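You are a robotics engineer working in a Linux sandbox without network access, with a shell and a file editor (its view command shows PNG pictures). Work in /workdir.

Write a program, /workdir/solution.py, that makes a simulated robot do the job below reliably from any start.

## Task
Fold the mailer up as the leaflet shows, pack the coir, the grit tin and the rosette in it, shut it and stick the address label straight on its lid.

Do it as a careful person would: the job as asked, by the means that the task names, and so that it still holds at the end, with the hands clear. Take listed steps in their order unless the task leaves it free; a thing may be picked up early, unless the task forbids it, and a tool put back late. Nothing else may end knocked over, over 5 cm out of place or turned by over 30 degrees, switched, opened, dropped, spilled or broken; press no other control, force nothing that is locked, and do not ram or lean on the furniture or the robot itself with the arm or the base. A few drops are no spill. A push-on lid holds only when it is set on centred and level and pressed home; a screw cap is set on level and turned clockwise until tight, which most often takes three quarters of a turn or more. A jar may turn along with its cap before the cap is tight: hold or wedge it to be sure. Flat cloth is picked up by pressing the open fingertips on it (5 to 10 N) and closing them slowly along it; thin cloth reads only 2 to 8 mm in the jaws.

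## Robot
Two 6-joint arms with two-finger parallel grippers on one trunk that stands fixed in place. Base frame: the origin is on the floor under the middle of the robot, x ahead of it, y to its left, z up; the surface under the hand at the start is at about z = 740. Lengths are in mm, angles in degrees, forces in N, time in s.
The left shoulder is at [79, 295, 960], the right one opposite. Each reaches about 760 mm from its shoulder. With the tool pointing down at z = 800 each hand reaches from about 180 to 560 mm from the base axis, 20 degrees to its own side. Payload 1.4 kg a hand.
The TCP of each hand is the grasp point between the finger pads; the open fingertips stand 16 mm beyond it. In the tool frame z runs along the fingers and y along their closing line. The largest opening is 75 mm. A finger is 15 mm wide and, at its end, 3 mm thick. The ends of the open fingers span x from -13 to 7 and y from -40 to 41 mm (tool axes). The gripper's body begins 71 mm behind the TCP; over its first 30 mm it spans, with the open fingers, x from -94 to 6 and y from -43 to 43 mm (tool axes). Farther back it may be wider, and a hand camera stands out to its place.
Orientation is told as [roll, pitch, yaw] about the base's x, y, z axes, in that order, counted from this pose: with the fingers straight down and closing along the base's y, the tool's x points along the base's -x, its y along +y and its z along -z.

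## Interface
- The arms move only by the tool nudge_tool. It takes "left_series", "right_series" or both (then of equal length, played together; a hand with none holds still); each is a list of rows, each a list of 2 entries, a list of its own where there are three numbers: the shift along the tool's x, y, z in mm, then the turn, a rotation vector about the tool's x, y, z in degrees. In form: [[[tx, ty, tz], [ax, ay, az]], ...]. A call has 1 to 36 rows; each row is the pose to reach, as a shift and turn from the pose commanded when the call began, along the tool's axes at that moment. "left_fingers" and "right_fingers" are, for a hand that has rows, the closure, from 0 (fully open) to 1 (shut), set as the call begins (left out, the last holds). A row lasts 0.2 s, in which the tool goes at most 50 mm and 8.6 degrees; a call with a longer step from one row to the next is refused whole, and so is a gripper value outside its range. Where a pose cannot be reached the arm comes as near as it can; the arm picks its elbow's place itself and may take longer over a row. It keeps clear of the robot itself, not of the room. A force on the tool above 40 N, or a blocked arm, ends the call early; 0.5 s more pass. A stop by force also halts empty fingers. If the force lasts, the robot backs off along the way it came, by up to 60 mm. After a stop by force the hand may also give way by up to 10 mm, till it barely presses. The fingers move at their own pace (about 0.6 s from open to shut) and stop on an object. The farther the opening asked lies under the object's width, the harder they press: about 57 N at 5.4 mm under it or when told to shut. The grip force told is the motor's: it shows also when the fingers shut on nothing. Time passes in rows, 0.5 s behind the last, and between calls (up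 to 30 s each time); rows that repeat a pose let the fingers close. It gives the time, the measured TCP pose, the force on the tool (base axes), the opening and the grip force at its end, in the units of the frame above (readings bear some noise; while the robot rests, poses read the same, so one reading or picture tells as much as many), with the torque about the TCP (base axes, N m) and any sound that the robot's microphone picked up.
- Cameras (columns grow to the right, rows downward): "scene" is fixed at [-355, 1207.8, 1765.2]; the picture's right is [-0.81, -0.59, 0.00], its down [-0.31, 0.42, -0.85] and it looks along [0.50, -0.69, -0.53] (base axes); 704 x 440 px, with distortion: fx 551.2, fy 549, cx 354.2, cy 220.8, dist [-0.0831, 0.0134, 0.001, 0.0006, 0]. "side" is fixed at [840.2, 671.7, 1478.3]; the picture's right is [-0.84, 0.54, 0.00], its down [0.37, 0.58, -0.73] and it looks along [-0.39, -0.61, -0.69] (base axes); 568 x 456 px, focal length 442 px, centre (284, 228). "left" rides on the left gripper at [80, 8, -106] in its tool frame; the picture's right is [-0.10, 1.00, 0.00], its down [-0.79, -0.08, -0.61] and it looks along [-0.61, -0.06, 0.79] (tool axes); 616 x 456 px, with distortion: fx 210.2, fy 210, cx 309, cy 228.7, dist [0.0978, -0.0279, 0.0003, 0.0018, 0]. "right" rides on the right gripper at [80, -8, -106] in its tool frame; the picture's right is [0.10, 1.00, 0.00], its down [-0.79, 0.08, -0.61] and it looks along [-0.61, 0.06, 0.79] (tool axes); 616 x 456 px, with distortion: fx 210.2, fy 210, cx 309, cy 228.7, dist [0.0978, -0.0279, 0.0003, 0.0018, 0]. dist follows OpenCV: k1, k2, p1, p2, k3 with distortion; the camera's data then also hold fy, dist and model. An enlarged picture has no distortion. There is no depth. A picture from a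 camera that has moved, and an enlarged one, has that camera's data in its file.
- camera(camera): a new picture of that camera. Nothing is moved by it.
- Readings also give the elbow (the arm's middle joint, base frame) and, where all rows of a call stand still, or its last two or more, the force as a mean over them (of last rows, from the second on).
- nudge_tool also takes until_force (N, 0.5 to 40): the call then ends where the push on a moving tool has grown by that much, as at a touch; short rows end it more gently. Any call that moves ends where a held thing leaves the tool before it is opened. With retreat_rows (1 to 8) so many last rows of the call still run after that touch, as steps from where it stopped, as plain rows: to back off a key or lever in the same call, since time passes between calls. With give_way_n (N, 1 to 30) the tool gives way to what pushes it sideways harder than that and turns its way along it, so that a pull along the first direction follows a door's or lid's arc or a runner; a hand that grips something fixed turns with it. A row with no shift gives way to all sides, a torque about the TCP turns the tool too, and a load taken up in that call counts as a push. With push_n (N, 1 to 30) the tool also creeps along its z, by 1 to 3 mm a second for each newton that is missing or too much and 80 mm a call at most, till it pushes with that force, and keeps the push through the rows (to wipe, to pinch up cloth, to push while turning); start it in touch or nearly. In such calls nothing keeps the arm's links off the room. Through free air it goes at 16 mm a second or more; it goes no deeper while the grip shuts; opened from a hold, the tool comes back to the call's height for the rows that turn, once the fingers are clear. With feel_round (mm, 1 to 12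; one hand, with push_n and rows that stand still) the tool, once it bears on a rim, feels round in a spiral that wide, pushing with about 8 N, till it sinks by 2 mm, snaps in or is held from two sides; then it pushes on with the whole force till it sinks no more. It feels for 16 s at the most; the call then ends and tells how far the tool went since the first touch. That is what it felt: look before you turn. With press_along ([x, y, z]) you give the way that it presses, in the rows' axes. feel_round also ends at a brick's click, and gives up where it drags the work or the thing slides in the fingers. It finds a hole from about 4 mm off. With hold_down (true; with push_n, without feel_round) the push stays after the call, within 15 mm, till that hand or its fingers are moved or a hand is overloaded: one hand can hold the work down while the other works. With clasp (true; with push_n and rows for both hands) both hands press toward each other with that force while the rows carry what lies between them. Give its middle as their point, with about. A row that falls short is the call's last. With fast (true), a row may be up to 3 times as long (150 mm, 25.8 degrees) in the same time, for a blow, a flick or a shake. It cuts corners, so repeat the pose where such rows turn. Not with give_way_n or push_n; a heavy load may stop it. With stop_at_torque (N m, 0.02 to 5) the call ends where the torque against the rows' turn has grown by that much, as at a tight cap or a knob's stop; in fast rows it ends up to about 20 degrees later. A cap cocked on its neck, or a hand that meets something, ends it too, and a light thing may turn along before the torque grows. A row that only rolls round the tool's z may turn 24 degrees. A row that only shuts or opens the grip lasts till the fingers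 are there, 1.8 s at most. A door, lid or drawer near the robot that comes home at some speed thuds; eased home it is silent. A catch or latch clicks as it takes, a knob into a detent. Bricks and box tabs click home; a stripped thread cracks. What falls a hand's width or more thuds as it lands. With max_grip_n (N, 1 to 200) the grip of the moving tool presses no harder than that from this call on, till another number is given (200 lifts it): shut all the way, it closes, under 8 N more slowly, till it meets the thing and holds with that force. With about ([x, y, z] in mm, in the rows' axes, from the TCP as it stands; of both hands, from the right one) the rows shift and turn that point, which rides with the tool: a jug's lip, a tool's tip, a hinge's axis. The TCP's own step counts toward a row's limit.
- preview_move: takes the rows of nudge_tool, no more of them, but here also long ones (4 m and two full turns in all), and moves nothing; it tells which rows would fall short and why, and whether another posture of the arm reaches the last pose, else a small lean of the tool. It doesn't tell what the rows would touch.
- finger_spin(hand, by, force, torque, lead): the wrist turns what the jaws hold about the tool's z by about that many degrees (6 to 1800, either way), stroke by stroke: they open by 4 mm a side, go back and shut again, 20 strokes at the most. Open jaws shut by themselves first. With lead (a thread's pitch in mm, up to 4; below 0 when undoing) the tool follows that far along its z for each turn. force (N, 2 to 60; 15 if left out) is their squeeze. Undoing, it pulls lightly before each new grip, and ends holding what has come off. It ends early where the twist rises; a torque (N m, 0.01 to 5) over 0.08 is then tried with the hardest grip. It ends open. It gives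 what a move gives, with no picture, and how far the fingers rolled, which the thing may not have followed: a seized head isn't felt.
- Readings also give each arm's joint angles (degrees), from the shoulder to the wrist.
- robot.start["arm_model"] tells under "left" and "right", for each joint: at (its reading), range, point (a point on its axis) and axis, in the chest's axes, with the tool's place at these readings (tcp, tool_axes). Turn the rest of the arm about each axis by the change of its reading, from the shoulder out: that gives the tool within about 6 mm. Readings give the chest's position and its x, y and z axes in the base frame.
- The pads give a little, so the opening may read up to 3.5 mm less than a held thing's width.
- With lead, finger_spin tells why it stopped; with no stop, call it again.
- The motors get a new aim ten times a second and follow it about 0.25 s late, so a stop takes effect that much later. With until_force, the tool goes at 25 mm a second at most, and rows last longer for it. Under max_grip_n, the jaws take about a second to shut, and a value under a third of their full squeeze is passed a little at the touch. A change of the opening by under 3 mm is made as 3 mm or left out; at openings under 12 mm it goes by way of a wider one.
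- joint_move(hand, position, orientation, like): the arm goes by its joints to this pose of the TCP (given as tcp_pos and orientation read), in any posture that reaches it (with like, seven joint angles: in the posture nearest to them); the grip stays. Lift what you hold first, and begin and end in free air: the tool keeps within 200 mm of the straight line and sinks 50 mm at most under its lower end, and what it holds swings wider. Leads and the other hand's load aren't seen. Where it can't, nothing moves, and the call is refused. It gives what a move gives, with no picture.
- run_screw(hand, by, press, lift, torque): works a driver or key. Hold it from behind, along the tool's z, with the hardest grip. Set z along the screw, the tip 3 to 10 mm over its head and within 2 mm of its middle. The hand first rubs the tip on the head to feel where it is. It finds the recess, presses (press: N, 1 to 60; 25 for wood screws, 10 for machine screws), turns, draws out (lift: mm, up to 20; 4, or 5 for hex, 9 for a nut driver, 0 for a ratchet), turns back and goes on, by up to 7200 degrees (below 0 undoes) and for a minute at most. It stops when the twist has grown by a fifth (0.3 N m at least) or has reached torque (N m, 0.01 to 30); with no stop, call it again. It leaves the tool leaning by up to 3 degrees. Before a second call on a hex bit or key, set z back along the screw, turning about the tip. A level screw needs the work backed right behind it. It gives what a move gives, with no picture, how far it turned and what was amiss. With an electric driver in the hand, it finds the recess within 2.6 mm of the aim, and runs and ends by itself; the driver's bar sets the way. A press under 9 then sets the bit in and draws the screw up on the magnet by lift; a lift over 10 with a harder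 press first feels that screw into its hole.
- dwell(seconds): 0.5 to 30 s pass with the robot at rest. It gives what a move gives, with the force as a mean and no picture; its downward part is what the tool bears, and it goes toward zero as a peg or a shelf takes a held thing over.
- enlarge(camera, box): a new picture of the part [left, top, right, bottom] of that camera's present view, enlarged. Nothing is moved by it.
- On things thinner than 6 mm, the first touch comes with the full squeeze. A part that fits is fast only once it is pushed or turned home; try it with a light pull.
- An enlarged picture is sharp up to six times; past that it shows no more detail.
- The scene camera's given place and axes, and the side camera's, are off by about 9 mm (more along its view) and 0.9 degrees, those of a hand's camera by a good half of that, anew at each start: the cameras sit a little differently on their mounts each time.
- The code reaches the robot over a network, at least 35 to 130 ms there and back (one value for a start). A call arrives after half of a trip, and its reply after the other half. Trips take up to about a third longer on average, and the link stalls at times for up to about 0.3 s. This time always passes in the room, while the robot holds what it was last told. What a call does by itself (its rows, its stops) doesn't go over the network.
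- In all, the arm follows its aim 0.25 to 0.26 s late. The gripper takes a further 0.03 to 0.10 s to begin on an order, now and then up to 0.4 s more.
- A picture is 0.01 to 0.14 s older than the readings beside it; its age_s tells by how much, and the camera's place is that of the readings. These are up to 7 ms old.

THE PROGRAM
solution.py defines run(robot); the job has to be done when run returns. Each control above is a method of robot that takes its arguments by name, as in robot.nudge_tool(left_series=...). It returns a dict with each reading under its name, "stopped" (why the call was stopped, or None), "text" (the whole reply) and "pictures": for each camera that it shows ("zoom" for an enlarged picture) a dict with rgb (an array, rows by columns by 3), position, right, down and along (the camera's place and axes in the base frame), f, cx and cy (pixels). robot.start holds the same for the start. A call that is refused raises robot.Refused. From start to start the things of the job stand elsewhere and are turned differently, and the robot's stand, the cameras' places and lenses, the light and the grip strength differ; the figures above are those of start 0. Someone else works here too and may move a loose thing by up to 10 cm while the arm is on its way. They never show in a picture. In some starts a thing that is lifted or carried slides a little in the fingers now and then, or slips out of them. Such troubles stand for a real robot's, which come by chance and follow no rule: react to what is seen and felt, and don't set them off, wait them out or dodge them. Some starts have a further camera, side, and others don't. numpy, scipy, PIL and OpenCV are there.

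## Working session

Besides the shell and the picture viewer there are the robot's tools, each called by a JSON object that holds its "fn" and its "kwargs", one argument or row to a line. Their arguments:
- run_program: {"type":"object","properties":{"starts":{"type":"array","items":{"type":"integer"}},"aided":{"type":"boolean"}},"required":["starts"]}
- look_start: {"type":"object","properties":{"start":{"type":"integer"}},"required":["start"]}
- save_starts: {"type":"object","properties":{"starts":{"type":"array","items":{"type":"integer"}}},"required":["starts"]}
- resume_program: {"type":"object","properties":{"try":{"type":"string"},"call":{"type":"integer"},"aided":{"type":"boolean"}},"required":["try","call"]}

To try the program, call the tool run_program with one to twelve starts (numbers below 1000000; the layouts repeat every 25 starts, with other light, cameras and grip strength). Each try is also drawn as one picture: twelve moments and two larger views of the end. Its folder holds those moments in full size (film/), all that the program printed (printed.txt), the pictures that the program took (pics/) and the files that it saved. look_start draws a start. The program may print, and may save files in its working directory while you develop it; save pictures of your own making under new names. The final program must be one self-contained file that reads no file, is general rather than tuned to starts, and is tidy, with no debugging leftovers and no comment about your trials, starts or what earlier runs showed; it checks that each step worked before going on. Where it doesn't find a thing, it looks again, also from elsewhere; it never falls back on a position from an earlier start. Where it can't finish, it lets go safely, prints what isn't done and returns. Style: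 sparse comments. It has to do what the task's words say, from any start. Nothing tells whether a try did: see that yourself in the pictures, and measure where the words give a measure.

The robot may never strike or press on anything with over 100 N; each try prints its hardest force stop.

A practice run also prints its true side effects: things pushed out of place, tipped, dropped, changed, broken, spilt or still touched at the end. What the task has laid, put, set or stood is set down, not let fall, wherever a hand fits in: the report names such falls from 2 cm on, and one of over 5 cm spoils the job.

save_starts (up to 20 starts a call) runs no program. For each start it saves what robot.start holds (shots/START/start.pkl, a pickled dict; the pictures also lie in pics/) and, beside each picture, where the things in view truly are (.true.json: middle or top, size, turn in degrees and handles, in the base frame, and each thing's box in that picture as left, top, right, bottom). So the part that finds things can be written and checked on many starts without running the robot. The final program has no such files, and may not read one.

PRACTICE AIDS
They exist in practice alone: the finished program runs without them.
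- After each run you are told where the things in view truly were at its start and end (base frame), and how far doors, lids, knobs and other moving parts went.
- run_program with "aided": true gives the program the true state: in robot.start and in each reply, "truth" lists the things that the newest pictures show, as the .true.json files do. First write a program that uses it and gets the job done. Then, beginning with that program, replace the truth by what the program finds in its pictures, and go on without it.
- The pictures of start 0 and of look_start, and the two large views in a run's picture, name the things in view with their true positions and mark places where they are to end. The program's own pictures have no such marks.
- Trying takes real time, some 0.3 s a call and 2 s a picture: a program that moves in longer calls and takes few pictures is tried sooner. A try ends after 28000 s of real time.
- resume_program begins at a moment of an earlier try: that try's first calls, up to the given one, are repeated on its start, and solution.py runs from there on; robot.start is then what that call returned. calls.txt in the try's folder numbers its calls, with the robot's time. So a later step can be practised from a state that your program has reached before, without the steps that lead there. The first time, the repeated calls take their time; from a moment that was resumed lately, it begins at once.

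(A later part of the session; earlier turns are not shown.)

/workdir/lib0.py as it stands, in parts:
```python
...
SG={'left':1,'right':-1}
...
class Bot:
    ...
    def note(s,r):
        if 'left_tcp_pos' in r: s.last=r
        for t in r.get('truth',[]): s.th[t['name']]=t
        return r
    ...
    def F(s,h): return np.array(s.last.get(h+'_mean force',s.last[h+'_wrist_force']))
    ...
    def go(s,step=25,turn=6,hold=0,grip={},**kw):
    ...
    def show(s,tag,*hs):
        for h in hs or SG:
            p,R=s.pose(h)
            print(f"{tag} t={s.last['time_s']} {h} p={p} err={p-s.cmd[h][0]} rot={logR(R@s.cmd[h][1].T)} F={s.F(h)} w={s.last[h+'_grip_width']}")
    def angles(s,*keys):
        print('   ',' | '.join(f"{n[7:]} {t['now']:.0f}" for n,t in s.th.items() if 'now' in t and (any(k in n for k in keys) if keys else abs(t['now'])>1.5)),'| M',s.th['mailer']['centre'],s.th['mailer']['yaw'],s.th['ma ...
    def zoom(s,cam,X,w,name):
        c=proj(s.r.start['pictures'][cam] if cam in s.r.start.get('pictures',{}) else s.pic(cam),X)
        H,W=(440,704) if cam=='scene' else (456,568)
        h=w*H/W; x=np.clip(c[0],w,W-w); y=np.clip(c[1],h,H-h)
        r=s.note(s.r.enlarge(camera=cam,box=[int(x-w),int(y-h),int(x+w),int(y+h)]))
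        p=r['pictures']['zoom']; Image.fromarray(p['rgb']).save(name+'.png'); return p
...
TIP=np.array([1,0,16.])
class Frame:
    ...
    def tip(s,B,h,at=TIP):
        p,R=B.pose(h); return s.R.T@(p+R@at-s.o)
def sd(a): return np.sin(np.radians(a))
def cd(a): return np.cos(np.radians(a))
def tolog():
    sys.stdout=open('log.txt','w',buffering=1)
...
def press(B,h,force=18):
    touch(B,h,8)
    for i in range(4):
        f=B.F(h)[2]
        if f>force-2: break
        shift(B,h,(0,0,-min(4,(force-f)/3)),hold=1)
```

```bash
cd /workdir; ls; cat lib0.py; cat solution.py; cat vis.py; cat cat.py
```

```text
__pycache__
cat.py
lib0.py
pics
runs
shots
solution.py
start0
v
vis.py
import numpy as np, json, pickle, os, sys
from PIL import Image
from scipy.spatial.transform import Rotation as Rot
R0=np.diag([-1.,1,-1])
def ori2R(o): return Rot.from_euler('xyz',o,degrees=True).as_matrix()@R0
def R2ori(R): return Rot.from_matrix(R@R0).as_euler('xyz',degrees=True)
def rv(v): return Rot.from_rotvec(np.radians(v)).as_matrix()
def logR(R): return np.degrees(Rot.from_matrix(R).as_rotvec())
np.set_printoptions(precision=1,suppress=True,linewidth=150)
from vis import proj
SG={'left':1,'right':-1}
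LIM=np.array([[-148,173],[-88,118],[2,175],[-88,88],[2,178],[-118,118.]])
def unit(v):
    v=np.asarray(v,float); return v/np.linalg.norm(v)
def fk(h,q):
    s=SG[h]
    P=np.array([[60,300*s,919],[80,300*s,960],[80,300*s,1224],[325,300*s,1284],[325,300*s,1210],[325,300*s,1174.7],[281,300*s,1043.7]],float)
    A=np.array([[0,0,-s],[0,1,0],[0,1,0],[0,1,0],[s,0,0],[0,0,s]],float); T=R0.copy()
    dq=np.array(q,float)-[0,0,90,90,90,0]
    for i in range(6):
        R=rv(A[i]*dq[i]); P[i+1:]=P[i]+(P[i+1:]-P[i])@R.T; A[i+1:]=A[i+1:]@R.T; T=R@T
    return P,A,T
def ik(h,p,R):
    s=SG[h]; W=np.asarray(p,float)+R@[-44,0,-166.3]-[60,300*s,960]
    az=np.arctan2(W[1],W[0]); Rz=rv([0,0,np.degrees(az)]); W=Rz.T@W; T=Rz.T@R
    z=T[:,2]; pitch=np.arctan2(-z[0],-z[2]); side=np.arcsin(np.clip(z[1],-1,1))
    X=W[0]-20+74*np.sin(pitch); Z=W[2]+74*np.cos(pitch)
    L1,L2=264,np.hypot(245,60); D=np.hypot(X,Z)
    c=(D*D-L1*L1-L2*L2)/(2*L1*L2); e=np.arccos(np.clip(c,-1,1))
    q2=np.arctan2(X,Z)-np.arctan2(L2*np.sin(e),L1+L2*np.cos(e)); q3=e+np.arctan2(60,245)
    M=(rv([0,np.degrees(pitch),0])@rv([np.degrees(side),0,0])).T@T@R0
    q=np.degrees([-s*az,q2,q3,np.pi+pitch-q2-q3,np.pi/2+s*side,s*np.arctan2(M[1,0],M[0,0])])
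    m=min((q-LIM[:,0]).min(),(LIM[:,1]-q).min(),(L1+L2-D)*.5)
    return q,m
def toolR(z,x):
    z=unit(z); x=unit(x-z*np.dot(x,z)); return np.stack([x,np.cross(z,x),z],1)
class Bot:
    def __init__(s,robot):
        s.r=robot; s.last=robot.start; s.cmd={}; s.th={}; s.note(robot.start)
        for h in SG: s.sync(h)
    def note(s,r):
        if 'left_tcp_pos' in r: s.last=r
        for t in r.get('truth',[]): s.th[t['name']]=t
        return r
    def pose(s,h): return np.array(s.last[h+'_tcp_pos']),ori2R(s.last[h+'_orientation'])
    def F(s,h): return np.array(s.last.get(h+'_mean force',s.last[h+'_wrist_force']))
    def sync(s,h): s.cmd[h]=s.pose(h)
    def go(s,step=25,turn=6,hold=0,grip={},**kw):
        ways={h:kw.pop(h) for h in SG if h in kw}
        ways={h:[s.cmd[h]]+[(np.array(p,float),R) for p,R in (w if isinstance(w,list) else [w])] for h,w in ways.items()}
        rows={h:[] for h in ways}
        for k in range(1,max(len(w) for w in ways.values())):
            seg={h:(w[min(k-1,len(w)-1)],w[min(k,len(w)-1)]) for h,w in ways.items()}
            n=max(int(np.ceil(max(np.linalg.norm(b[0]-a[0])/step,np.linalg.norm(logR(a[1].T@b[1]))/turn,1e-3))) for a,b in seg.values())
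            for h,(a,b) in seg.items():
                d=logR(a[1].T@b[1])
                rows[h]+=[(a[0]+(b[0]-a[0])*i/n,a[1]@rv(d*i/n)) for i in range(1,n+1)]
        for h in rows: rows[h]+=[rows[h][-1]]*hold
        N=len(next(iter(rows.values())))
        for i in range(0,N,36):
            a=dict(kw)
            for h in rows:
                p0,Rc=s.cmd[h]
                a[h+'_series']=[[(Rc.T@(p-p0)).round(3).tolist(),logR(Rc.T@R).round(3).tolist()] for p,R in rows[h][i:i+36]]
                if h in grip: a[h+'_fingers']=float(grip[h])
            r=s.note(s.r.nudge_tool(**a))
            for h in rows: s.cmd[h]=rows[h][i:i+36][-1]
            for h in rows:
                if h+' hand out of reach' in r['text']: print('  SHORT',extra(r)); s.sync(h)
            if r['stopped']:
                print('  STOP',r['stopped'])
                for h in rows: s.sync(h)
                break
        return r
    def show(s,tag,*hs):
        for h in hs or SG:
            p,R=s.pose(h)
            print(f"{tag} t={s.last['time_s']} {h} p={p} err={p-s.cmd[h][0]} rot={logR(R@s.cmd[h][1].T)} F={s.F(h)} w={s.last[h+'_grip_width']}")
    def angles(s,*keys):
        print('   ',' | '.join(f"{n[7:]} {t['now']:.0f}" for n,t in s.th.items() if 'now' in t and (any(k in n for k in keys) if keys else abs(t['now'])>1.5)),'| M',s.th['mailer']['centre'],s.th['mailer']['yaw'],s.th['mailer']['tilt'])
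    def zoom(s,cam,X,w,name):
        c=proj(s.r.start['pictures'][cam] if cam in s.r.start.get('pictures',{}) else s.pic(cam),X)
        H,W=(440,704) if cam=='scene' else (456,568)
        h=w*H/W; x=np.clip(c[0],w,W-w); y=np.clip(c[1],h,H-h)
        r=s.note(s.r.enlarge(camera=cam,box=[int(x-w),int(y-h),int(x+w),int(y+h)]))
        p=r['pictures']['zoom']; Image.fromarray(p['rgb']).save(name+'.png'); return p
    def pic(s,cam,name=None):
        p=s.note(s.r.camera(camera=cam))['pictures'][cam]
        if name: Image.fromarray(p['rgb']).save(name+'.png')
        return p
TIP=np.array([1,0,16.])
class Frame:
    def __init__(s,B):
        m=B.th['mailer']; s.o=np.array([m['centre'][0],m['centre'][1],740.]); s.R=rv([0,0,m['yaw']+90])
    def __call__(s,tip,z=(0,0,-1),x=(-1,0,0),at=TIP):
        R=s.R@toolR(z,np.array(x,float)); return s.o+s.R@np.array(tip,float)-R@at,R
    def tip(s,B,h,at=TIP):
        p,R=B.pose(h); return s.R.T@(p+R@at-s.o)
def sd(a): return np.sin(np.radians(a))
def cd(a): return np.cos(np.radians(a))
def tolog():
    sys.stdout=open('log.txt','w',buffering=1)
def extra(r):
    return [l for l in r['text'].split('\n') if not l.startswith(('left_','right_','chest','time_s','left joints','right joints'))]
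CAM={'left':dict(position=[80,8,-106],right=unit([-.1,1,0]),down=unit([-.79,-.08,-.61]),along=unit([-.61,-.06,.79]),f=210.2,cx=309,cy=228.7,dist=[.0978,-.0279,.0003,.0018,0]),
     'right':dict(position=[80,-8,-106],right=unit([.1,1,0]),down=unit([-.79,.08,-.61]),along=unit([-.61,.06,.79]),f=210.2,cx=309,cy=228.7,dist=[.0978,-.0279,.0003,.0018,0])}
def hzoom(B,h,at,w,name):
    c=proj(CAM[h],at); hh=w*456/616
    r=B.note(B.r.enlarge(camera=h,box=[int(c[0]-w),int(c[1]-hh),int(c[0]+w),int(c[1]+hh)]))
    p=r['pictures']['zoom']; Image.fromarray(p['rgb']).save(name+'.png'); return p
def touch(B,h,force=6,depth=25,d=(0,0,-1)):
    p,R=B.cmd[h]; o=sys.stdout; sys.stdout=open(os.devnull,'w')
    r=B.go(**{h:(p+np.array(d)*depth,R)},step=3,until_force=force); sys.stdout=o
    if not r['stopped']: print('  no touch')
    return r
def shift(B,h,d,**k):
    p,R=B.cmd[h]; return B.go(**{h:(p+np.array(d),R)},**k)
def press(B,h,force=18):
    touch(B,h,8)
    for i in range(4):
        f=B.F(h)[2]
        if f>force-2: break
        shift(B,h,(0,0,-min(4,(force-f)/3)),hold=1)
import sys; sys.path.insert(0,'/workdir')
from lib0 import *
def run(robot):
    tolog()
    B=Bot(robot); M=Frame(B); lx=(-1,0,0)
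    def P(way,th=12): return {h:[M((-92,s*b,z),(0,-s*sd(th),-cd(th)),lx,TIP) for b,z in way] for h,s in SG.items()}
    fw=lambda: [B.th['mailer %s front ear'%h]['now'] for h in SG]
    Q=lambda way: P(way,40)
    B.go(**Q([(175,20),(175,3)]),grip={'left':1,'right':1},hold=2)
    arc=[(150,3),(135,14),(120,25),(100,35),(80,38),(60,30),(52,18),(50,11)]
    for n in range(2,len(arc)+1):
        way=arc[:n]
        B.go(**Q(way),step=12,hold=2); print(M.tip(B,'left'),B.F('left'),fw(),end=' ')
        B.go(**Q(way[::-1]+[(170,3)]),step=15,hold=1); print('free',fw(),end=' ')
        B.note(robot.dwell(seconds=3)); print('later',fw())
    B.zoom('scene',M((0,0,10))[0],150,'a1'); B.angles()
import numpy as np, cv2, pickle
from PIL import Image
def proj(p,X):
    X=np.asarray(X,float); d=X-np.asarray(p['position'])
    x=d@np.asarray(p['right']); y=d@np.asarray(p['down']); z=d@np.asarray(p['along'])
    x=x/z; y=y/z
    if 'dist' in p:
        k1,k2,p1,p2,k3=p['dist']; r2=x*x+y*y; g=1+k1*r2+k2*r2*r2+k3*r2**3
        x,y=x*g+2*p1*x*y+p2*(r2+2*x*x), y*g+p1*(r2+2*y*y)+2*p2*x*y
    return np.stack([p['f']*x+p['cx'],p.get('fy',p['f'])*y+p['cy']],-1)
def rect(p,c,yaw,z,ur,vr,s):
    u=np.arange(ur[0],ur[1],1/s); v=np.arange(vr[1],vr[0],-1/s)
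    U,V=np.meshgrid(u,v); a=np.radians(yaw)
    X=np.stack([c[0]+U*np.cos(a)-V*np.sin(a),c[1]+U*np.sin(a)+V*np.cos(a),U*0+z],-1)
    m=proj(p,X).astype(np.float32)
    return cv2.remap(p['rgb'],m[...,0],m[...,1],cv2.INTER_CUBIC)
import sys,glob
from PIL import Image
d=sorted(glob.glob('/workdir/runs/*'))[-1] if not sys.argv[1].isdigit() else glob.glob('/workdir/runs/%s_*'%sys.argv[1])[0]
names=[a for a in sys.argv[1:] if not a.isdigit()]
fs=[f for n in names for f in sorted(glob.glob(d+'/'+n+'.png'))]
ims=[Image.open(f) for f in fs]; n=len(ims); c=1 if n==1 else 2 if n<=4 else 3 if n<=9 else 4
w=min(704,1600//c); h=int(w*max(i.size[1]/i.size[0] for i in ims))
W=Image.new('RGB',(w*c,h*((n+c-1)//c)))
for j,i in enumerate(ims): W.paste(i.resize((w,int(w*i.size[1]/i.size[0])),Image.LANCZOS),((j%c)*w,(j//c)*h))
W.save('/workdir/v/a.png'); print(d,[f.split('/')[-1] for f in fs])
```

View /workdir/start0/pics/000_scene.png

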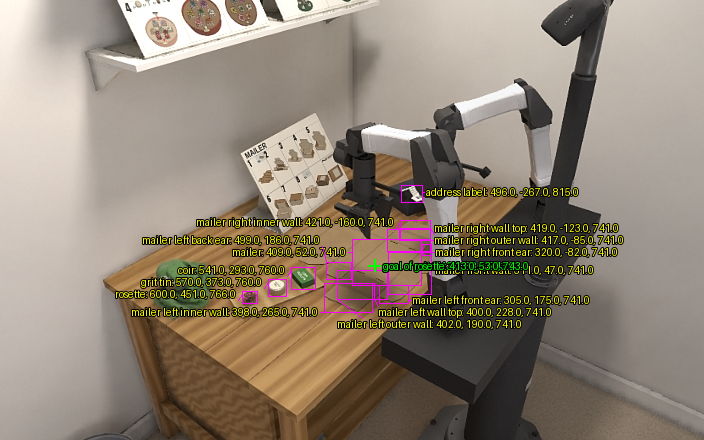

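```bash
cd /workdir; ls runs; ls v; ls runs/005_start1 runs/008* ; cat runs/023_start15/log.txt
```

```text
003_start0
004_start7
005_start1
006_start7
007_start7
008_start7
009_start1
010_start1
011_start15
012_start15
013_start15
014_start15
015_start15
016_start15
017_start15
018_start15
019_start15
020_start15
021_start15
022_start15
023_start15
a.png
b.png
scenes0.png
scenes1.png
scenes2.png
runs/005_start1:
calls.txt
film
film.png
pics
pics.pkl
printed.txt
solution.py
z0.png
z1.png
z2.png
z3.png
z4.png
z5.png
z6.png
z7.png
z8.png

runs/008_start7:
calls.txt
film
film.png
g0.png
g1.png
g2.png
g3.png
g4.png
g5.png
g6.png
g7.png
pics
pics.pkl
printed.txt
solution.py
[-95.  154.    0.4] [ 1.9 17.6  0.8] [11.4, 9.2] free [11.6, 9.6] later [11.6, 9.6]
[-95.5 153.5   3.9] [ 2.2 23.4  0.6] [14.4, 6.5] free [11.7, 9.6] later [11.7, 9.6]
[-96.  152.2   3.8] [ 2.9 30.4  2.1] [13.4, 7.0] free [10.8, 9.6] later [10.8, 9.6]
  STOP stopped in row 11 (right hand): the force on the tool passed its limit at 46 N (the readings are from after the stop); the commanded pose is now the measured one
[-97.5 156.2   0. ] [-1.3  3.4  2.9] [11.4, 7.6]   STOP stopped in row 8 (right hand): the force on the tool passed its limit at 44 N (the readings are from after the stop); the commanded pose is now the measured one
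free [12.3, 7.7] later [12.3, 7.7]
  STOP stopped in row 13 (right hand): the force on the tool passed its limit at 49 N (the readings are from after the stop); the commanded pose is now the measured one
[-94.7 157.1   0.5] [-1.3  2.5  2.2] [13.4, 9.1]   STOP stopped in row 5 (right hand): the force on the tool passed its limit at 51 N (the readings are from after the stop); the commanded pose is now the measured one
free [12.1, 8.4] later [12.1, 8.5]
  STOP stopped in row 6 (right hand): the force on the tool passed its limit at 40 N (the readings are from after the stop); the commanded pose is now the measured one
[-95.4 152.9   0.5] [-3.7 -0.1  3. ] [12.5, 9.5]   STOP stopped in row 3 (right hand): the force on the tool passed its limit at 47 N (the readings are from after the stop); the commanded pose is now the measured one
free [11.8, 8.6] later [12.0, 9.0]
  STOP stopped in row 11 (right hand): the force on the tool passed its limit at 48 N (the readings are from after the stop); the commanded pose is now the measured one
[-96.1 151.    1. ] [ 1.8 13.4  0.3] [12.5, 8.3]   STOP stopped in row 3 (right hand): the force on the tool passed its limit at 55 N (the readings are from after the stop); the commanded pose is now the measured one
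free [11.7, 8.6] later [11.8, 8.9]
    right front ear 9 | left front ear 12 | M [362.0, 12.0, 742.0] -92.0 0
```

```bash
cd /workdir; python3 cat.py 008 'g*'
```

```text
/workdir/runs/008_start7 ['g0.png', 'g1.png', 'g2.png', 'g3.png', 'g4.png', 'g5.png', 'g6.png', 'g7.png']
```

View /workdir/v/a.png

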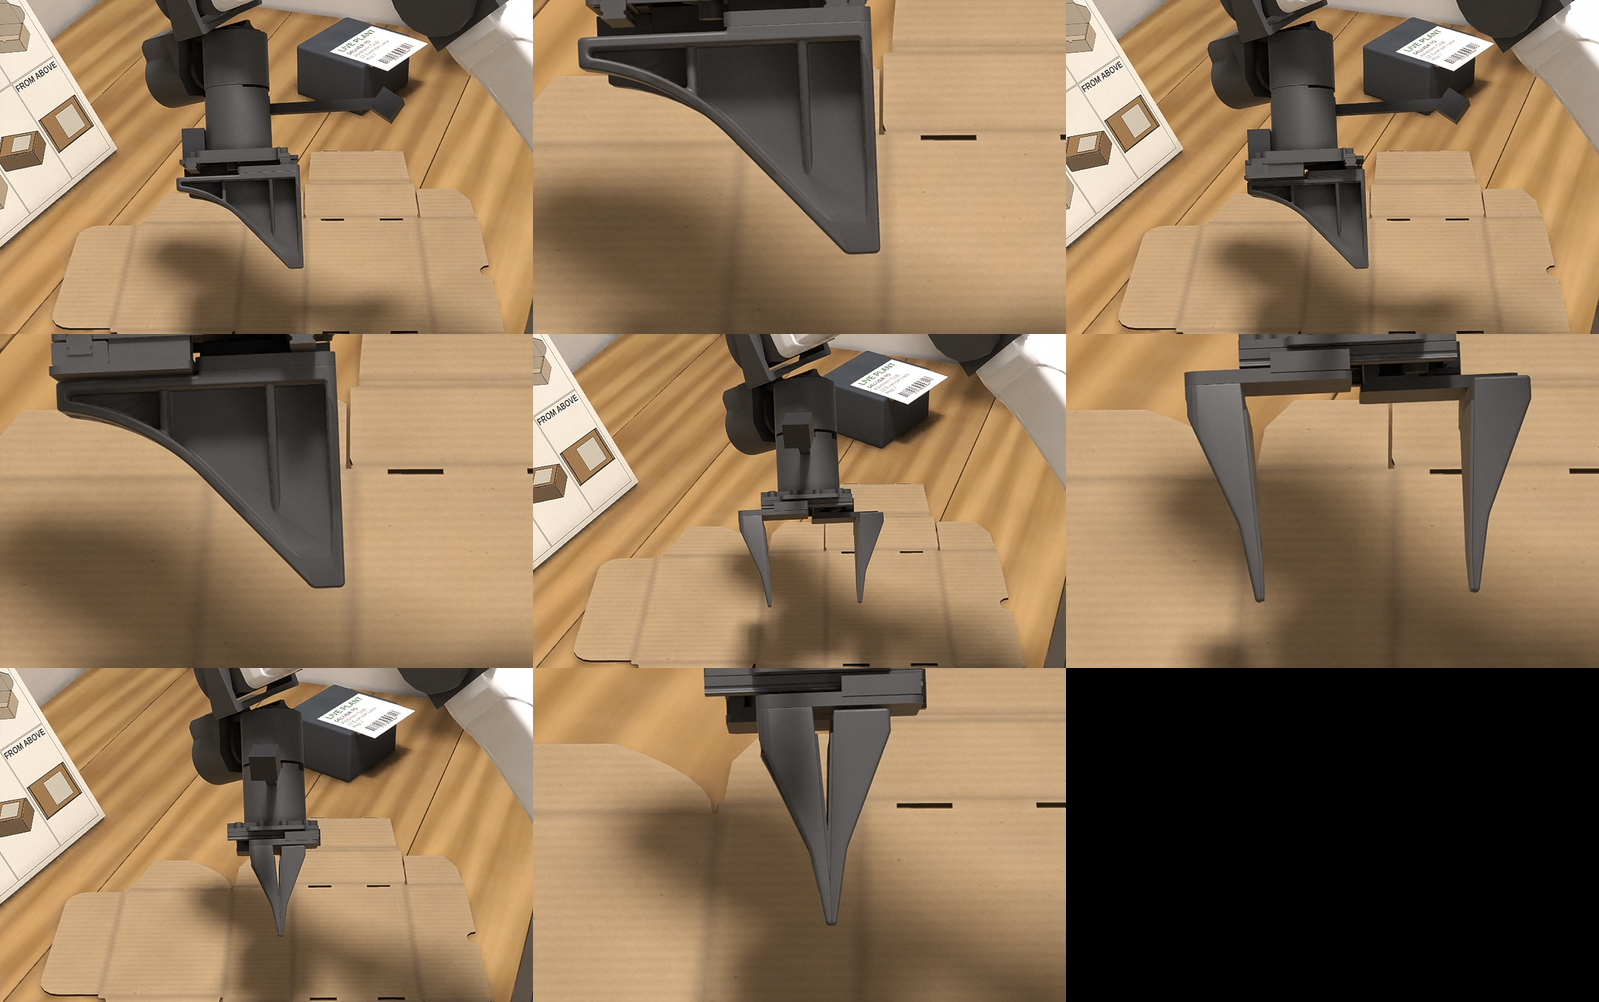

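```bash
cd /workdir; ls runs/004_start7 runs/006_start7 runs/007_start7; python3 cat.py 007 'z*' 'l*'
```

```text
runs/004_start7:
calls.txt
film
film.png
pics
printed.txt
solution.py
z_goods.png
z_leaf.png
z_leaf1.png
z_leaf2.png
z_leaf3.png
z_leaf4.png
z_mailer.png

runs/006_start7:
calls.txt
film
film.png
pics
printed.txt
solution.py

runs/007_start7:
calls.txt
film
film.png
g0.png
g1.png
g2.png
g3.png
pics
pics.pkl
printed.txt
solution.pyTraceback (most recent call last):
  File "/workdir/cat.py", line 7, in <module>
    w=min(704,1600//c); h=int(w*max(i.size[1]/i.size[0] for i in ims))
                                ~~~^^^^^^^^^^^^^^^^^^^^^^^^^^^^^^^^^^
ValueError: max() iterable argument is empty
```

```bash
cd /workdir; python3 cat.py 004 'z_leaf[1-4]'
```

```text
/workdir/runs/004_start7 ['z_leaf1.png', 'z_leaf2.png', 'z_leaf3.png', 'z_leaf4.png']
```

View /workdir/v/a.png

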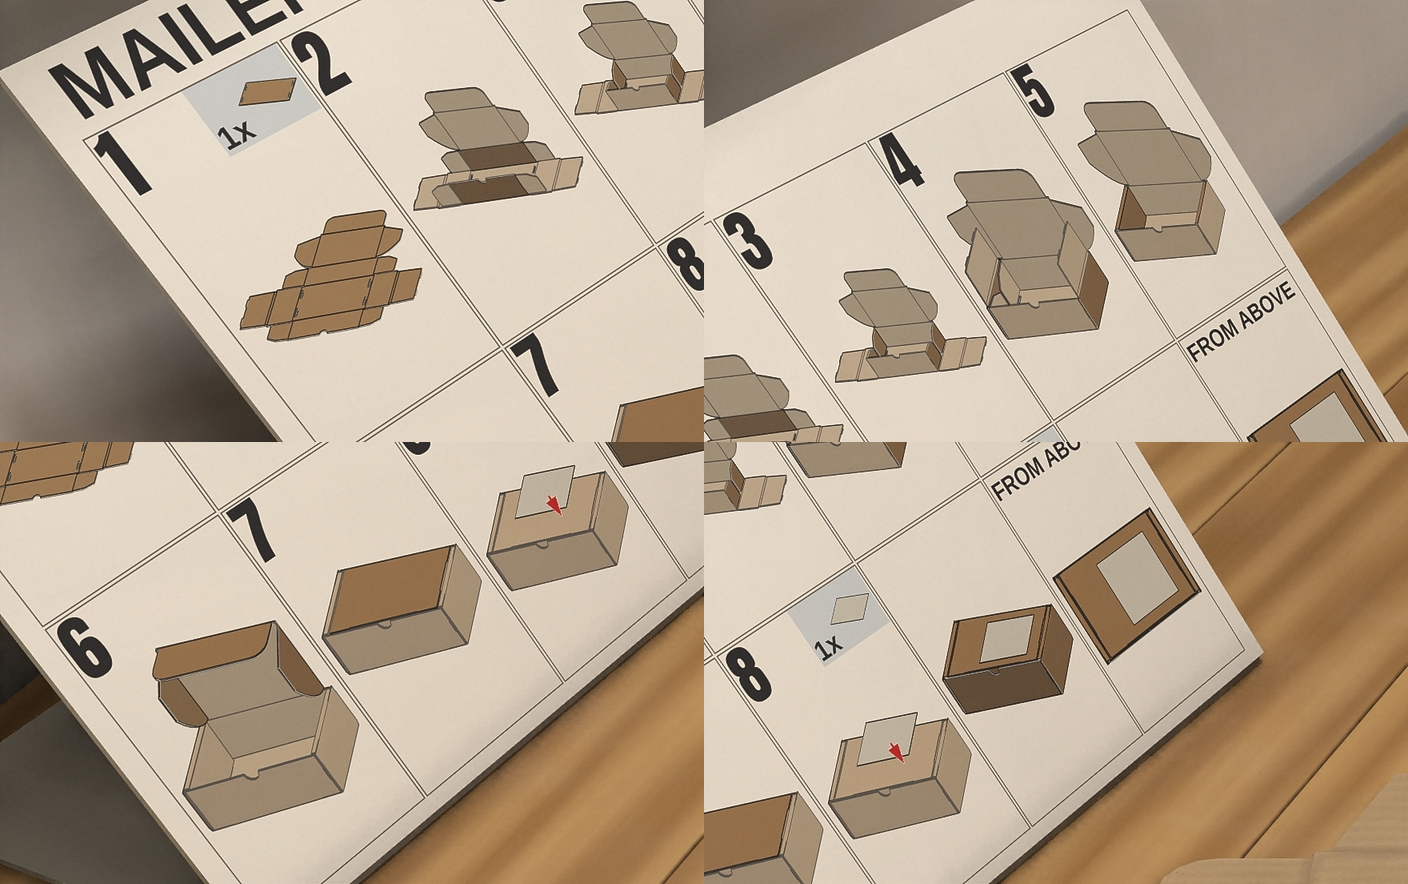

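```bash
cd /workdir; cat > solution.py <<'E'
import sys; sys.path.insert(0,'/workdir')
from lib0 import *
def run(robot):
    tolog()
    B=Bot(robot); M=Frame(B); lx=(-1,0,0)
    def P(way,th=12): return {h:[M((-98,s*b,z),(0,-s*sd(th),-cd(th)),lx,TIP) for b,z in way] for h,s in SG.items()}
    fw=lambda: [B.th['mailer %s front ear'%h]['now'] for h in SG]
    Q=lambda way: P(way,45)
    B.go(**Q([(178,20),(178,3)]),grip={'left':1,'right':1},hold=2)
    A=lambda t,r=50: (100+r*cd(t)+4*sd(t),3+r*sd(t)-4*cd(t))
    B.go(**Q([(157,3),(153,12),(148,22)]),step=8,hold=1); print(M.tip(B,'left'),B.F('left'),fw())
    for top in (50,70,90,120,150,175):
        way=[A(t) for t in range(30,top+1,10)]+[A(top)]
        B.go(**Q(way),step=12,hold=2); print(top,M.tip(B,'left'),B.F('left'),fw(),end=' ')
        if top==175: B.zoom('scene',M((0,0,10))[0],150,'a0')
        B.go(**Q(way[::-1]),step=15,hold=1); print('back',fw(),end=' ')
        B.go(**Q([(158,8)]),step=15,hold=1); print('free',fw(),end=' ')
        B.note(robot.dwell(seconds=3)); print('later',fw())
    B.zoom('scene',M((0,0,10))[0],150,'a1'); B.angles()
E
```

```text
(no output)
```

{"fn": "resume_program", "kwargs": {
  "try": "021_start15",
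  "call": 10,
  "aided": true
}}

```text
start 15: the program ran to its end; ended at 90 s after 30 calls; force stops 0; side effects: parcel left front ear is still touched; picture: runs/024_start15/film.png
truly, at the start (base frame, mm): mailer middle [368.0, 19.0, 741.0], turned -91.0 degrees; coir middle [482.0, 425.0, 760.0], turned -83.0 degrees; mailer inside top [372.0, 19.0, 743.0], turned -91.0 degrees; grit tin middle [398.0, 415.0, 760.0], turned -83.0 degrees; rosette middle [315.0, 407.0, 766.0], turned -83.0 degrees; address label middle [375.0, -320.0, 815.0], turned -100.0 degrees; mailer right front ear middle [269.0, -109.0, 741.0], turned to -0.0 degrees (shut 90.0, open 0.0); mailer front wall middle [269.0, 20.0, 741.0], turned to 0.0 degrees (shut 90.0, open 0.0); mailer right outer wall middle [366.0, -119.0, 741.0], turned to 0.0 degrees (shut 90.0, open 0.0); mailer right wall top middle [365.0, -157.0, 741.0], turned to 0.0 degrees (shut 90.0, open 0.0); mailer right inner wall middle [365.0, -194.0, 741.0], turned to 0.0 degrees (shut 90.0, open 0.0); mailer left front ear middle [272.0, 149.0, 741.0], turned to -0.0 degrees (shut 90.0, open 0.0); mailer right back ear middle [463.0, -111.0, 741.0], turned to 0.0 degrees (shut 90.0, open 0.0); mailer back wall middle [466.0, 18.0, 741.0], turned to -0.0 degrees (shut 90.0, open 0.0); mailer left outer wall middle [369.0, 157.0, 741.0], turned to 0.0 degrees (shut 90.0, open 0.0); goods board middle [398.0, 415.0, 744.0], turned -83.0 degrees
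truly, at the end (base frame, mm): mailer middle [361.0, 60.0, 742.0], turned -96.0 degrees; coir middle [482.0, 425.0, 760.0], turned -83.0 degrees; mailer inside top [365.0, 60.0, 743.0], turned -96.0 degrees; grit tin middle [398.0, 415.0, 760.0], turned -83.0 degrees; rosette middle [315.0, 407.0, 766.0], turned -83.0 degrees; address label middle [375.0, -320.0, 815.0], turned -100.0 degrees; mailer left front ear middle [276.0, 193.0, 756.0], turned to 31.3 degrees (shut 90.0, open 0.0); mailer right inner wall middle [340.0, -152.0, 742.0], turned to 0.1 degrees (shut 90.0, open 0.0); mailer right wall top middle [343.0, -115.0, 742.0], turned to 0.1 degrees (shut 90.0, open 0.0); mailer right front ear middle [252.0, -55.0, 756.0], turned to 31.1 degrees (shut 90.0, open 0.0); mailer right outer wall middle [347.0, -77.0, 742.0], turned to -0.0 degrees (shut 90.0, open 0.0); mailer left outer wall middle [374.0, 197.0, 742.0], turned to 0.1 degrees (shut 90.0, open 0.0); mailer front wall middle [263.0, 70.0, 742.0], turned to 0.0 degrees (shut 90.0, open 0.0); mailer left wall top middle [378.0, 235.0, 742.0], turned to 0.0 degrees (shut 90.0, open 0.0); mailer left inner wall middle [381.0, 272.0, 742.0], turned to 0.0 degrees (shut 90.0, open 0.0); mailer right back ear middle [445.0, -78.0, 742.0], turned to 0.2 degrees (shut 90.0, open 0.0)
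truly, parts that move: mailer right front ear turns from 90 (shut) to 0 (open) degrees: -0 at the start, -0 to 66.9 on the way, 31.1 at the end; mailer front wall turns from 90 (shut) to 0 (open) degrees: 0 at the start, 0 to 0 on the way, 0 at the end; mailer right outer wall turns from 90 (shut) to 0 (open) degrees: 0 at the start, 0 to 0 on the way, -0 at the end; mailer right wall top turns from 90 (shut) to 0 (open) degrees: 0 at the start, 0 to 0.1 on the way, 0.1 at the end; mailer right inner wall turns from 90 (shut) to 0 (open) degrees: 0 at the start, 0 to 0.1 on the way, 0.1 at the end; mailer left front ear turns from 90 (shut) to 0 (open) degrees: -0 at the start, -0 to 102.5 on the way, 31.3 at the end; mailer right back ear turns from 90 (shut) to 0 (open) degrees: 0 at the start, 0 to 0.2 on the way, 0.2 at the end; mailer back wall turns from 90 (shut) to 0 (open) degrees: -0 at the start, -0 to -0 on the way, -0 at the end
```

```bash
cd /workdir; cat $(ls -d runs/* | tail -1)/log.txt; python3 cat.py 'a*'
```

```text
[-94.6 148.2  19.8] [ 3.1  2.8 -4.6] [29.4, 27.4]
50 [-95.8 134.7  36.7] [ 3.4  2.  -3.8] [49.9, 48.2] back [37.0, 35.4] free [23.3, 22.3] later [23.3, 22.3]
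70 [-97.2 119.7  49.2] [ 3.7  2.4 -3.4] [75.0, 58.7] back [38.4, 31.8] free [37.3, 28.4] later [37.3, 28.4]
90 [-99.6 102.9  55.8] [ 3.8  1.8 -2.8] [102.5, 66.9] back [52.6, 33.1] free [52.6, 33.1] later [52.6, 33.1]
120 [-98.5  75.6  50.8] [-0.2  1.1  2.4] [55.4, 36.3] back [52.5, 36.3] free [32.7, 36.3] later [32.2, 36.3]
150 [-99.8  57.   33.5] [-2.6  1.6  2.5] [41.5, 36.3] back [41.5, 36.3] free [31.9, 36.3] later [31.7, 36.3]
175 [-97.4  48.   15.2] [1.3 1.5 3.4] [41.5, 31.1] back [41.5, 31.1] free [31.7, 31.1] later [31.3, 31.1]
    right front ear 31 | left front ear 31 | M [361.0, 60.0, 742.0] -96.0 0
/workdir/runs/024_start15 ['a0.png', 'a1.png']
```

```bash
cd /workdir; cat > solution.py <<'E'
import sys; sys.path.insert(0,'/workdir')
from lib0 import *
def run(robot):
    tolog()
    B=Bot(robot); M=Frame(B); lx=(-1,0,0)
    def P(way,th=12): return {h:[M((-98,s*b,z),(0,-s*sd(th),-cd(th)),lx,TIP) for b,z in way] for h,s in [('left',1)]}
    fw=lambda: [B.th['mailer %s'%h]['now'] for h in ('left front ear','front wall')]
    Q=lambda way: P(way,45)
    B.go(right=[M((-98,-170,60),(0,sd(20),-cd(20))),M((-40,-100,40),(0,sd(20),-cd(20))),M((-40,-60,12),(0,sd(20),-cd(20)))],grip={'right':1},hold=1)
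    press(B,'right',20); B.show('hold','right')
    B.go(**Q([(178,20),(178,3)]),grip={'left':1},hold=2)
    A=lambda t,r=50: (100+r*cd(t)+4*sd(t),3+r*sd(t)-4*cd(t))
    B.go(**Q([(157,3),(153,12),(148,22)]),step=8,hold=1); print(M.tip(B,'left'),B.F('left'),fw())
    for top in (50,90,120,150,170,180,190):
        way=[A(t) for t in range(30,top+1,10)]+[A(top)]
        B.go(**Q(way),step=12,hold=2); print(top,M.tip(B,'left'),B.F('left'),fw(),end=' ')
        if top==180: B.zoom('scene',M((0,0,10))[0],150,'a0')
        B.go(**Q(way[::-1]),step=15,hold=1); print('back',fw())
    B.note(robot.dwell(seconds=20)); print('later',fw())
    B.zoom('scene',M((0,0,10))[0],150,'a1'); B.angles()
E
cat > plotlay.py <<'E'
import json,glob,numpy as np,cv2
from PIL import Image
half=[(-134,0),(-134,100),(-131,163),(-67,163),(-67,172),(-60,179),(-60,251),(60,251),(60,179),(67,172),(67,165),(131,165),(133,94),(170,155),(250,155),(258,94),(320,89),(320,0)]
OUT=np.array(half+[(a,-b) for a,b in half[::-1]],float)
def R2(d): a=np.radians(d); return np.array([[np.cos(a),-np.sin(a)],[np.sin(a),np.cos(a)]])
import pickle
def lay(n):
    T={}
    for f in glob.glob(f'shots/{n}/**/*.true.json',recursive=True):
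        d=json.load(open(f)); d=d if isinstance(d,list) else d.get('things',d)
        for t in d: T[t['name']]=t
    return T
if __name__=='__main__':
    s=.25; W,H=300,230; img=np.full((H*5,W*5,3),255,np.uint8)
    for n in range(25):
        T=lay(n); ox,oy=(n%5)*W,(n//5)*H
        px=lambda P: np.stack([ox+W/2-P[:,1]*s,oy+H-P[:,0]*s],1).astype(np.int32)
        m=T['mailer']; cv2.polylines(img,[px(OUT@R2(m['yaw']+90).T+m['centre'][:2])],True,(150,90,0))
        for k,t in T.items():
            if k.startswith('mailer') or 'size' not in t or 'centre' not in t: continue
            a,b=np.array(t['size'][:2])/2; Q=np.array([[a,b],[a,-b],[-a,-b],[-a,b]])@R2(t.get('yaw',0)).T+t['centre'][:2]
            cv2.polylines(img,[px(Q)],True,(0,0,200))
        for y in (300,-300): cv2.circle(img,tuple(px(np.array([[60,y]]))[0].tolist()),int(535*s),(200,200,200))
        cv2.putText(img,f"{n} {m['centre'][0]:.0f},{m['centre'][1]:.0f},{m['yaw']+90:.0f}",(ox+3,oy+12),0,.45,(0,0,0)); cv2.rectangle(img,(ox,oy),(ox+W,oy+H),(0,0,0))
    print(sorted(T)); Image.fromarray(img).save('v/b.png')
E
python3 plotlay.py
```

```text
['address label', 'coir', 'grit tin', 'mailer', 'mailer back wall', 'mailer front wall', 'mailer inside', 'mailer left front ear', 'mailer left outer wall', 'mailer left wall top', 'mailer right back ear', 'mailer right front ear', 'mailer right inner wall', 'mailer right outer wall', 'mailer right wall top', 'rosette']
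```

{"fn": "resume_program", "kwargs": {
  "try": "021_start15",
  "call": 10,
  "aided": true
}}

```text
start 15: the program ran to its end; ended at 90 s after 27 calls; force stops 1, the hardest at 40 N; side effects: parcel is still touched; parcel left front ear is still touched; picture: runs/025_start15/film.png
truly, at the start (base frame, mm): mailer middle [368.0, 19.0, 741.0], turned -91.0 degrees; coir middle [482.0, 425.0, 760.0], turned -83.0 degrees; mailer inside top [372.0, 19.0, 743.0], turned -91.0 degrees; grit tin middle [398.0, 415.0, 760.0], turned -83.0 degrees; rosette middle [315.0, 407.0, 766.0], turned -83.0 degrees; address label middle [375.0, -320.0, 815.0], turned -100.0 degrees; mailer right front ear middle [269.0, -109.0, 741.0], turned to -0.0 degrees (shut 90.0, open 0.0); mailer front wall middle [269.0, 20.0, 741.0], turned to 0.0 degrees (shut 90.0, open 0.0); mailer right outer wall middle [366.0, -119.0, 741.0], turned to 0.0 degrees (shut 90.0, open 0.0); mailer right wall top middle [365.0, -157.0, 741.0], turned to 0.0 degrees (shut 90.0, open 0.0); mailer right inner wall middle [365.0, -194.0, 741.0], turned to 0.0 degrees (shut 90.0, open 0.0); mailer left front ear middle [272.0, 149.0, 741.0], turned to -0.0 degrees (shut 90.0, open 0.0); mailer right back ear middle [463.0, -111.0, 741.0], turned to 0.0 degrees (shut 90.0, open 0.0); mailer back wall middle [466.0, 18.0, 741.0], turned to -0.0 degrees (shut 90.0, open 0.0); mailer left outer wall middle [369.0, 157.0, 741.0], turned to 0.0 degrees (shut 90.0, open 0.0); goods board middle [398.0, 415.0, 744.0], turned -83.0 degrees
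truly, at the end (base frame, mm): mailer middle [361.0, 13.0, 741.0], turned -88.0 degrees; coir middle [482.0, 425.0, 760.0], turned -83.0 degrees; mailer inside top [365.0, 13.0, 743.0], turned -88.0 degrees; grit tin middle [398.0, 415.0, 760.0], turned -83.0 degrees; rosette middle [315.0, 407.0, 766.0], turned -83.0 degrees; address label middle [375.0, -320.0, 815.0], turned -100.0 degrees; mailer left front ear middle [261.0, 83.0, 753.0], turned to 156.3 degrees (shut 90.0, open 0.0); mailer right outer wall middle [366.0, -125.0, 742.0], turned to 0.0 degrees (shut 90.0, open 0.0); mailer right front ear middle [269.0, -119.0, 747.0], turned to 12.0 degrees (shut 90.0, open 0.0); mailer front wall middle [263.0, 9.0, 741.0], turned to 0.0 degrees (shut 90.0, open 0.0); mailer left outer wall middle [356.0, 151.0, 742.0], turned to 0.0 degrees (shut 90.0, open 0.0); mailer right wall top middle [368.0, -163.0, 742.0], turned to 0.0 degrees (shut 90.0, open 0.0); mailer left wall top middle [354.0, 189.0, 742.0], turned to -0.0 degrees (shut 90.0, open 0.0); mailer right back ear middle [463.0, -112.0, 742.0], turned to 0.0 degrees (shut 90.0, open 0.0); mailer right inner wall middle [369.0, -200.0, 742.0], turned to 0.0 degrees (shut 90.0, open 0.0); mailer back wall middle [460.0, 17.0, 741.0], turned to -0.0 degrees (shut 90.0, open 0.0)
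truly, parts that move: mailer right front ear turns from 90 (shut) to 0 (open) degrees: -0 at the start, -0 to 12 on the way, 12 at the end; mailer front wall turns from 90 (shut) to 0 (open) degrees: 0 at the start, 0 to 0.1 on the way, 0 at the end; mailer right outer wall turns from 90 (shut) to 0 (open) degrees: 0 at the start, 0 to 0 on the way, 0 at the end; mailer right wall top turns from 90 (shut) to 0 (open) degrees: 0 at the start, 0 to 0 on the way, 0 at the end; mailer right inner wall turns from 90 (shut) to 0 (open) degrees: 0 at the start, 0 to 0 on the way, 0 at the end; mailer left front ear turns from 90 (shut) to 0 (open) degrees: -0 at the start, -0 to 162.6 on the way, 156.3 at the end; mailer right back ear turns from 90 (shut) to 0 (open) degrees: 0 at the start, 0 to 0 on the way, 0 at the end; mailer back wall turns from 90 (shut) to 0 (open) degrees: -0 at the start, -0 to -0 on the way, -0 at the end
```

```bash
cd /workdir; cat $(ls -d runs/* | tail -1)/log.txt; python3 cat.py 'a*'
```

```text
hold t=28.4 right p=[321.9 -44.6 758.4] err=[-0.7 -0.7  7. ] rot=[ 0.3  0.6 -0.3] F=[ 0.  -5.7 20.4] w=0.0
  STOP stopped in row 4 (left hand): the force on the tool passed its limit at 40 N (the readings are from after the stop) (hand on the robot's body); the commanded pose is now the measured one
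[-96.3 169.1   2.9] [-2.6 -1.5  2.4] [11.9, 0.0]
  SHORT ["left hand out of reach, approached as far as the arm can: row 2 (row 2: the arm would meet the robot's body; short by 7.0 mm and 0.0 degrees)", 'stops so far: 1, the hardest at 40 N']
50 [-98.  160.8   9.3] [ 3.   2.6 -2.9] [11.9, 0.0]   SHORT ["left hand out of reach, approached as far as the arm can: row 1 (row 1: the arm would meet the robot's body; short by 9.0 mm and 0.0 degrees)", 'stops so far: 1, the hardest at 40 N']
back [13.0, 0.0]
90 [-98.8  99.4  58.4] [ 4.1  1.8 -0. ] [82.1, 0.0] back [28.5, 0.0]
120 [-99.5  73.5  54.6] [0.3 1.1 4.9] [108.8, 0.0] back [43.4, 0.0]
150 [-103.2   57.5   35.9] [-2.6  2.4  3.5] [133.3, 0.0] back [70.3, 0.1]
170 [-100.4   48.2   21.8] [4.1 4.1 6.3] [153.2, 0.0] back [81.6, 0.0]
  SHORT ["left hand out of reach, approached as far as the arm can: row 16 (row 16: the arm would meet the robot's body; short by 7.0 mm and 0.0 degrees)", 'stops so far: 1, the hardest at 40 N']
180 [-100.2   48.5   20.5] [4.  4.4 6.9] [154.5, 0.0]   SHORT ["left hand out of reach, approached as far as the arm can: row 1 (row 1: the arm would meet the robot's body; short by 4.0 mm and 1.0 degrees)", 'stops so far: 1, the hardest at 40 N']
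back [162.6, 0.0]
  SHORT ["left hand out of reach, approached as far as the arm can: row 3 (row 3: the arm would meet the robot's body; short by 10.0 mm and 0.0 degrees)", 'stops so far: 1, the hardest at 40 N']
190 [-93.5  69.7  10.5] [-0.3 -1.9 -2.2] [157.5, 0.0]   SHORT ["left hand out of reach, approached as far as the arm can: row 1 (row 1: the arm would meet the robot's body; short by 12.0 mm and 1.0 degrees)", 'stops so far: 1, the hardest at 40 N']
back [157.3, 0.0]
later [156.3, 0.0]
    right front ear 12 | left front ear 156 | M [361.0, 13.0, 741.0] -88.0 0
/workdir/runs/025_start15 ['a0.png', 'a1.png']
```

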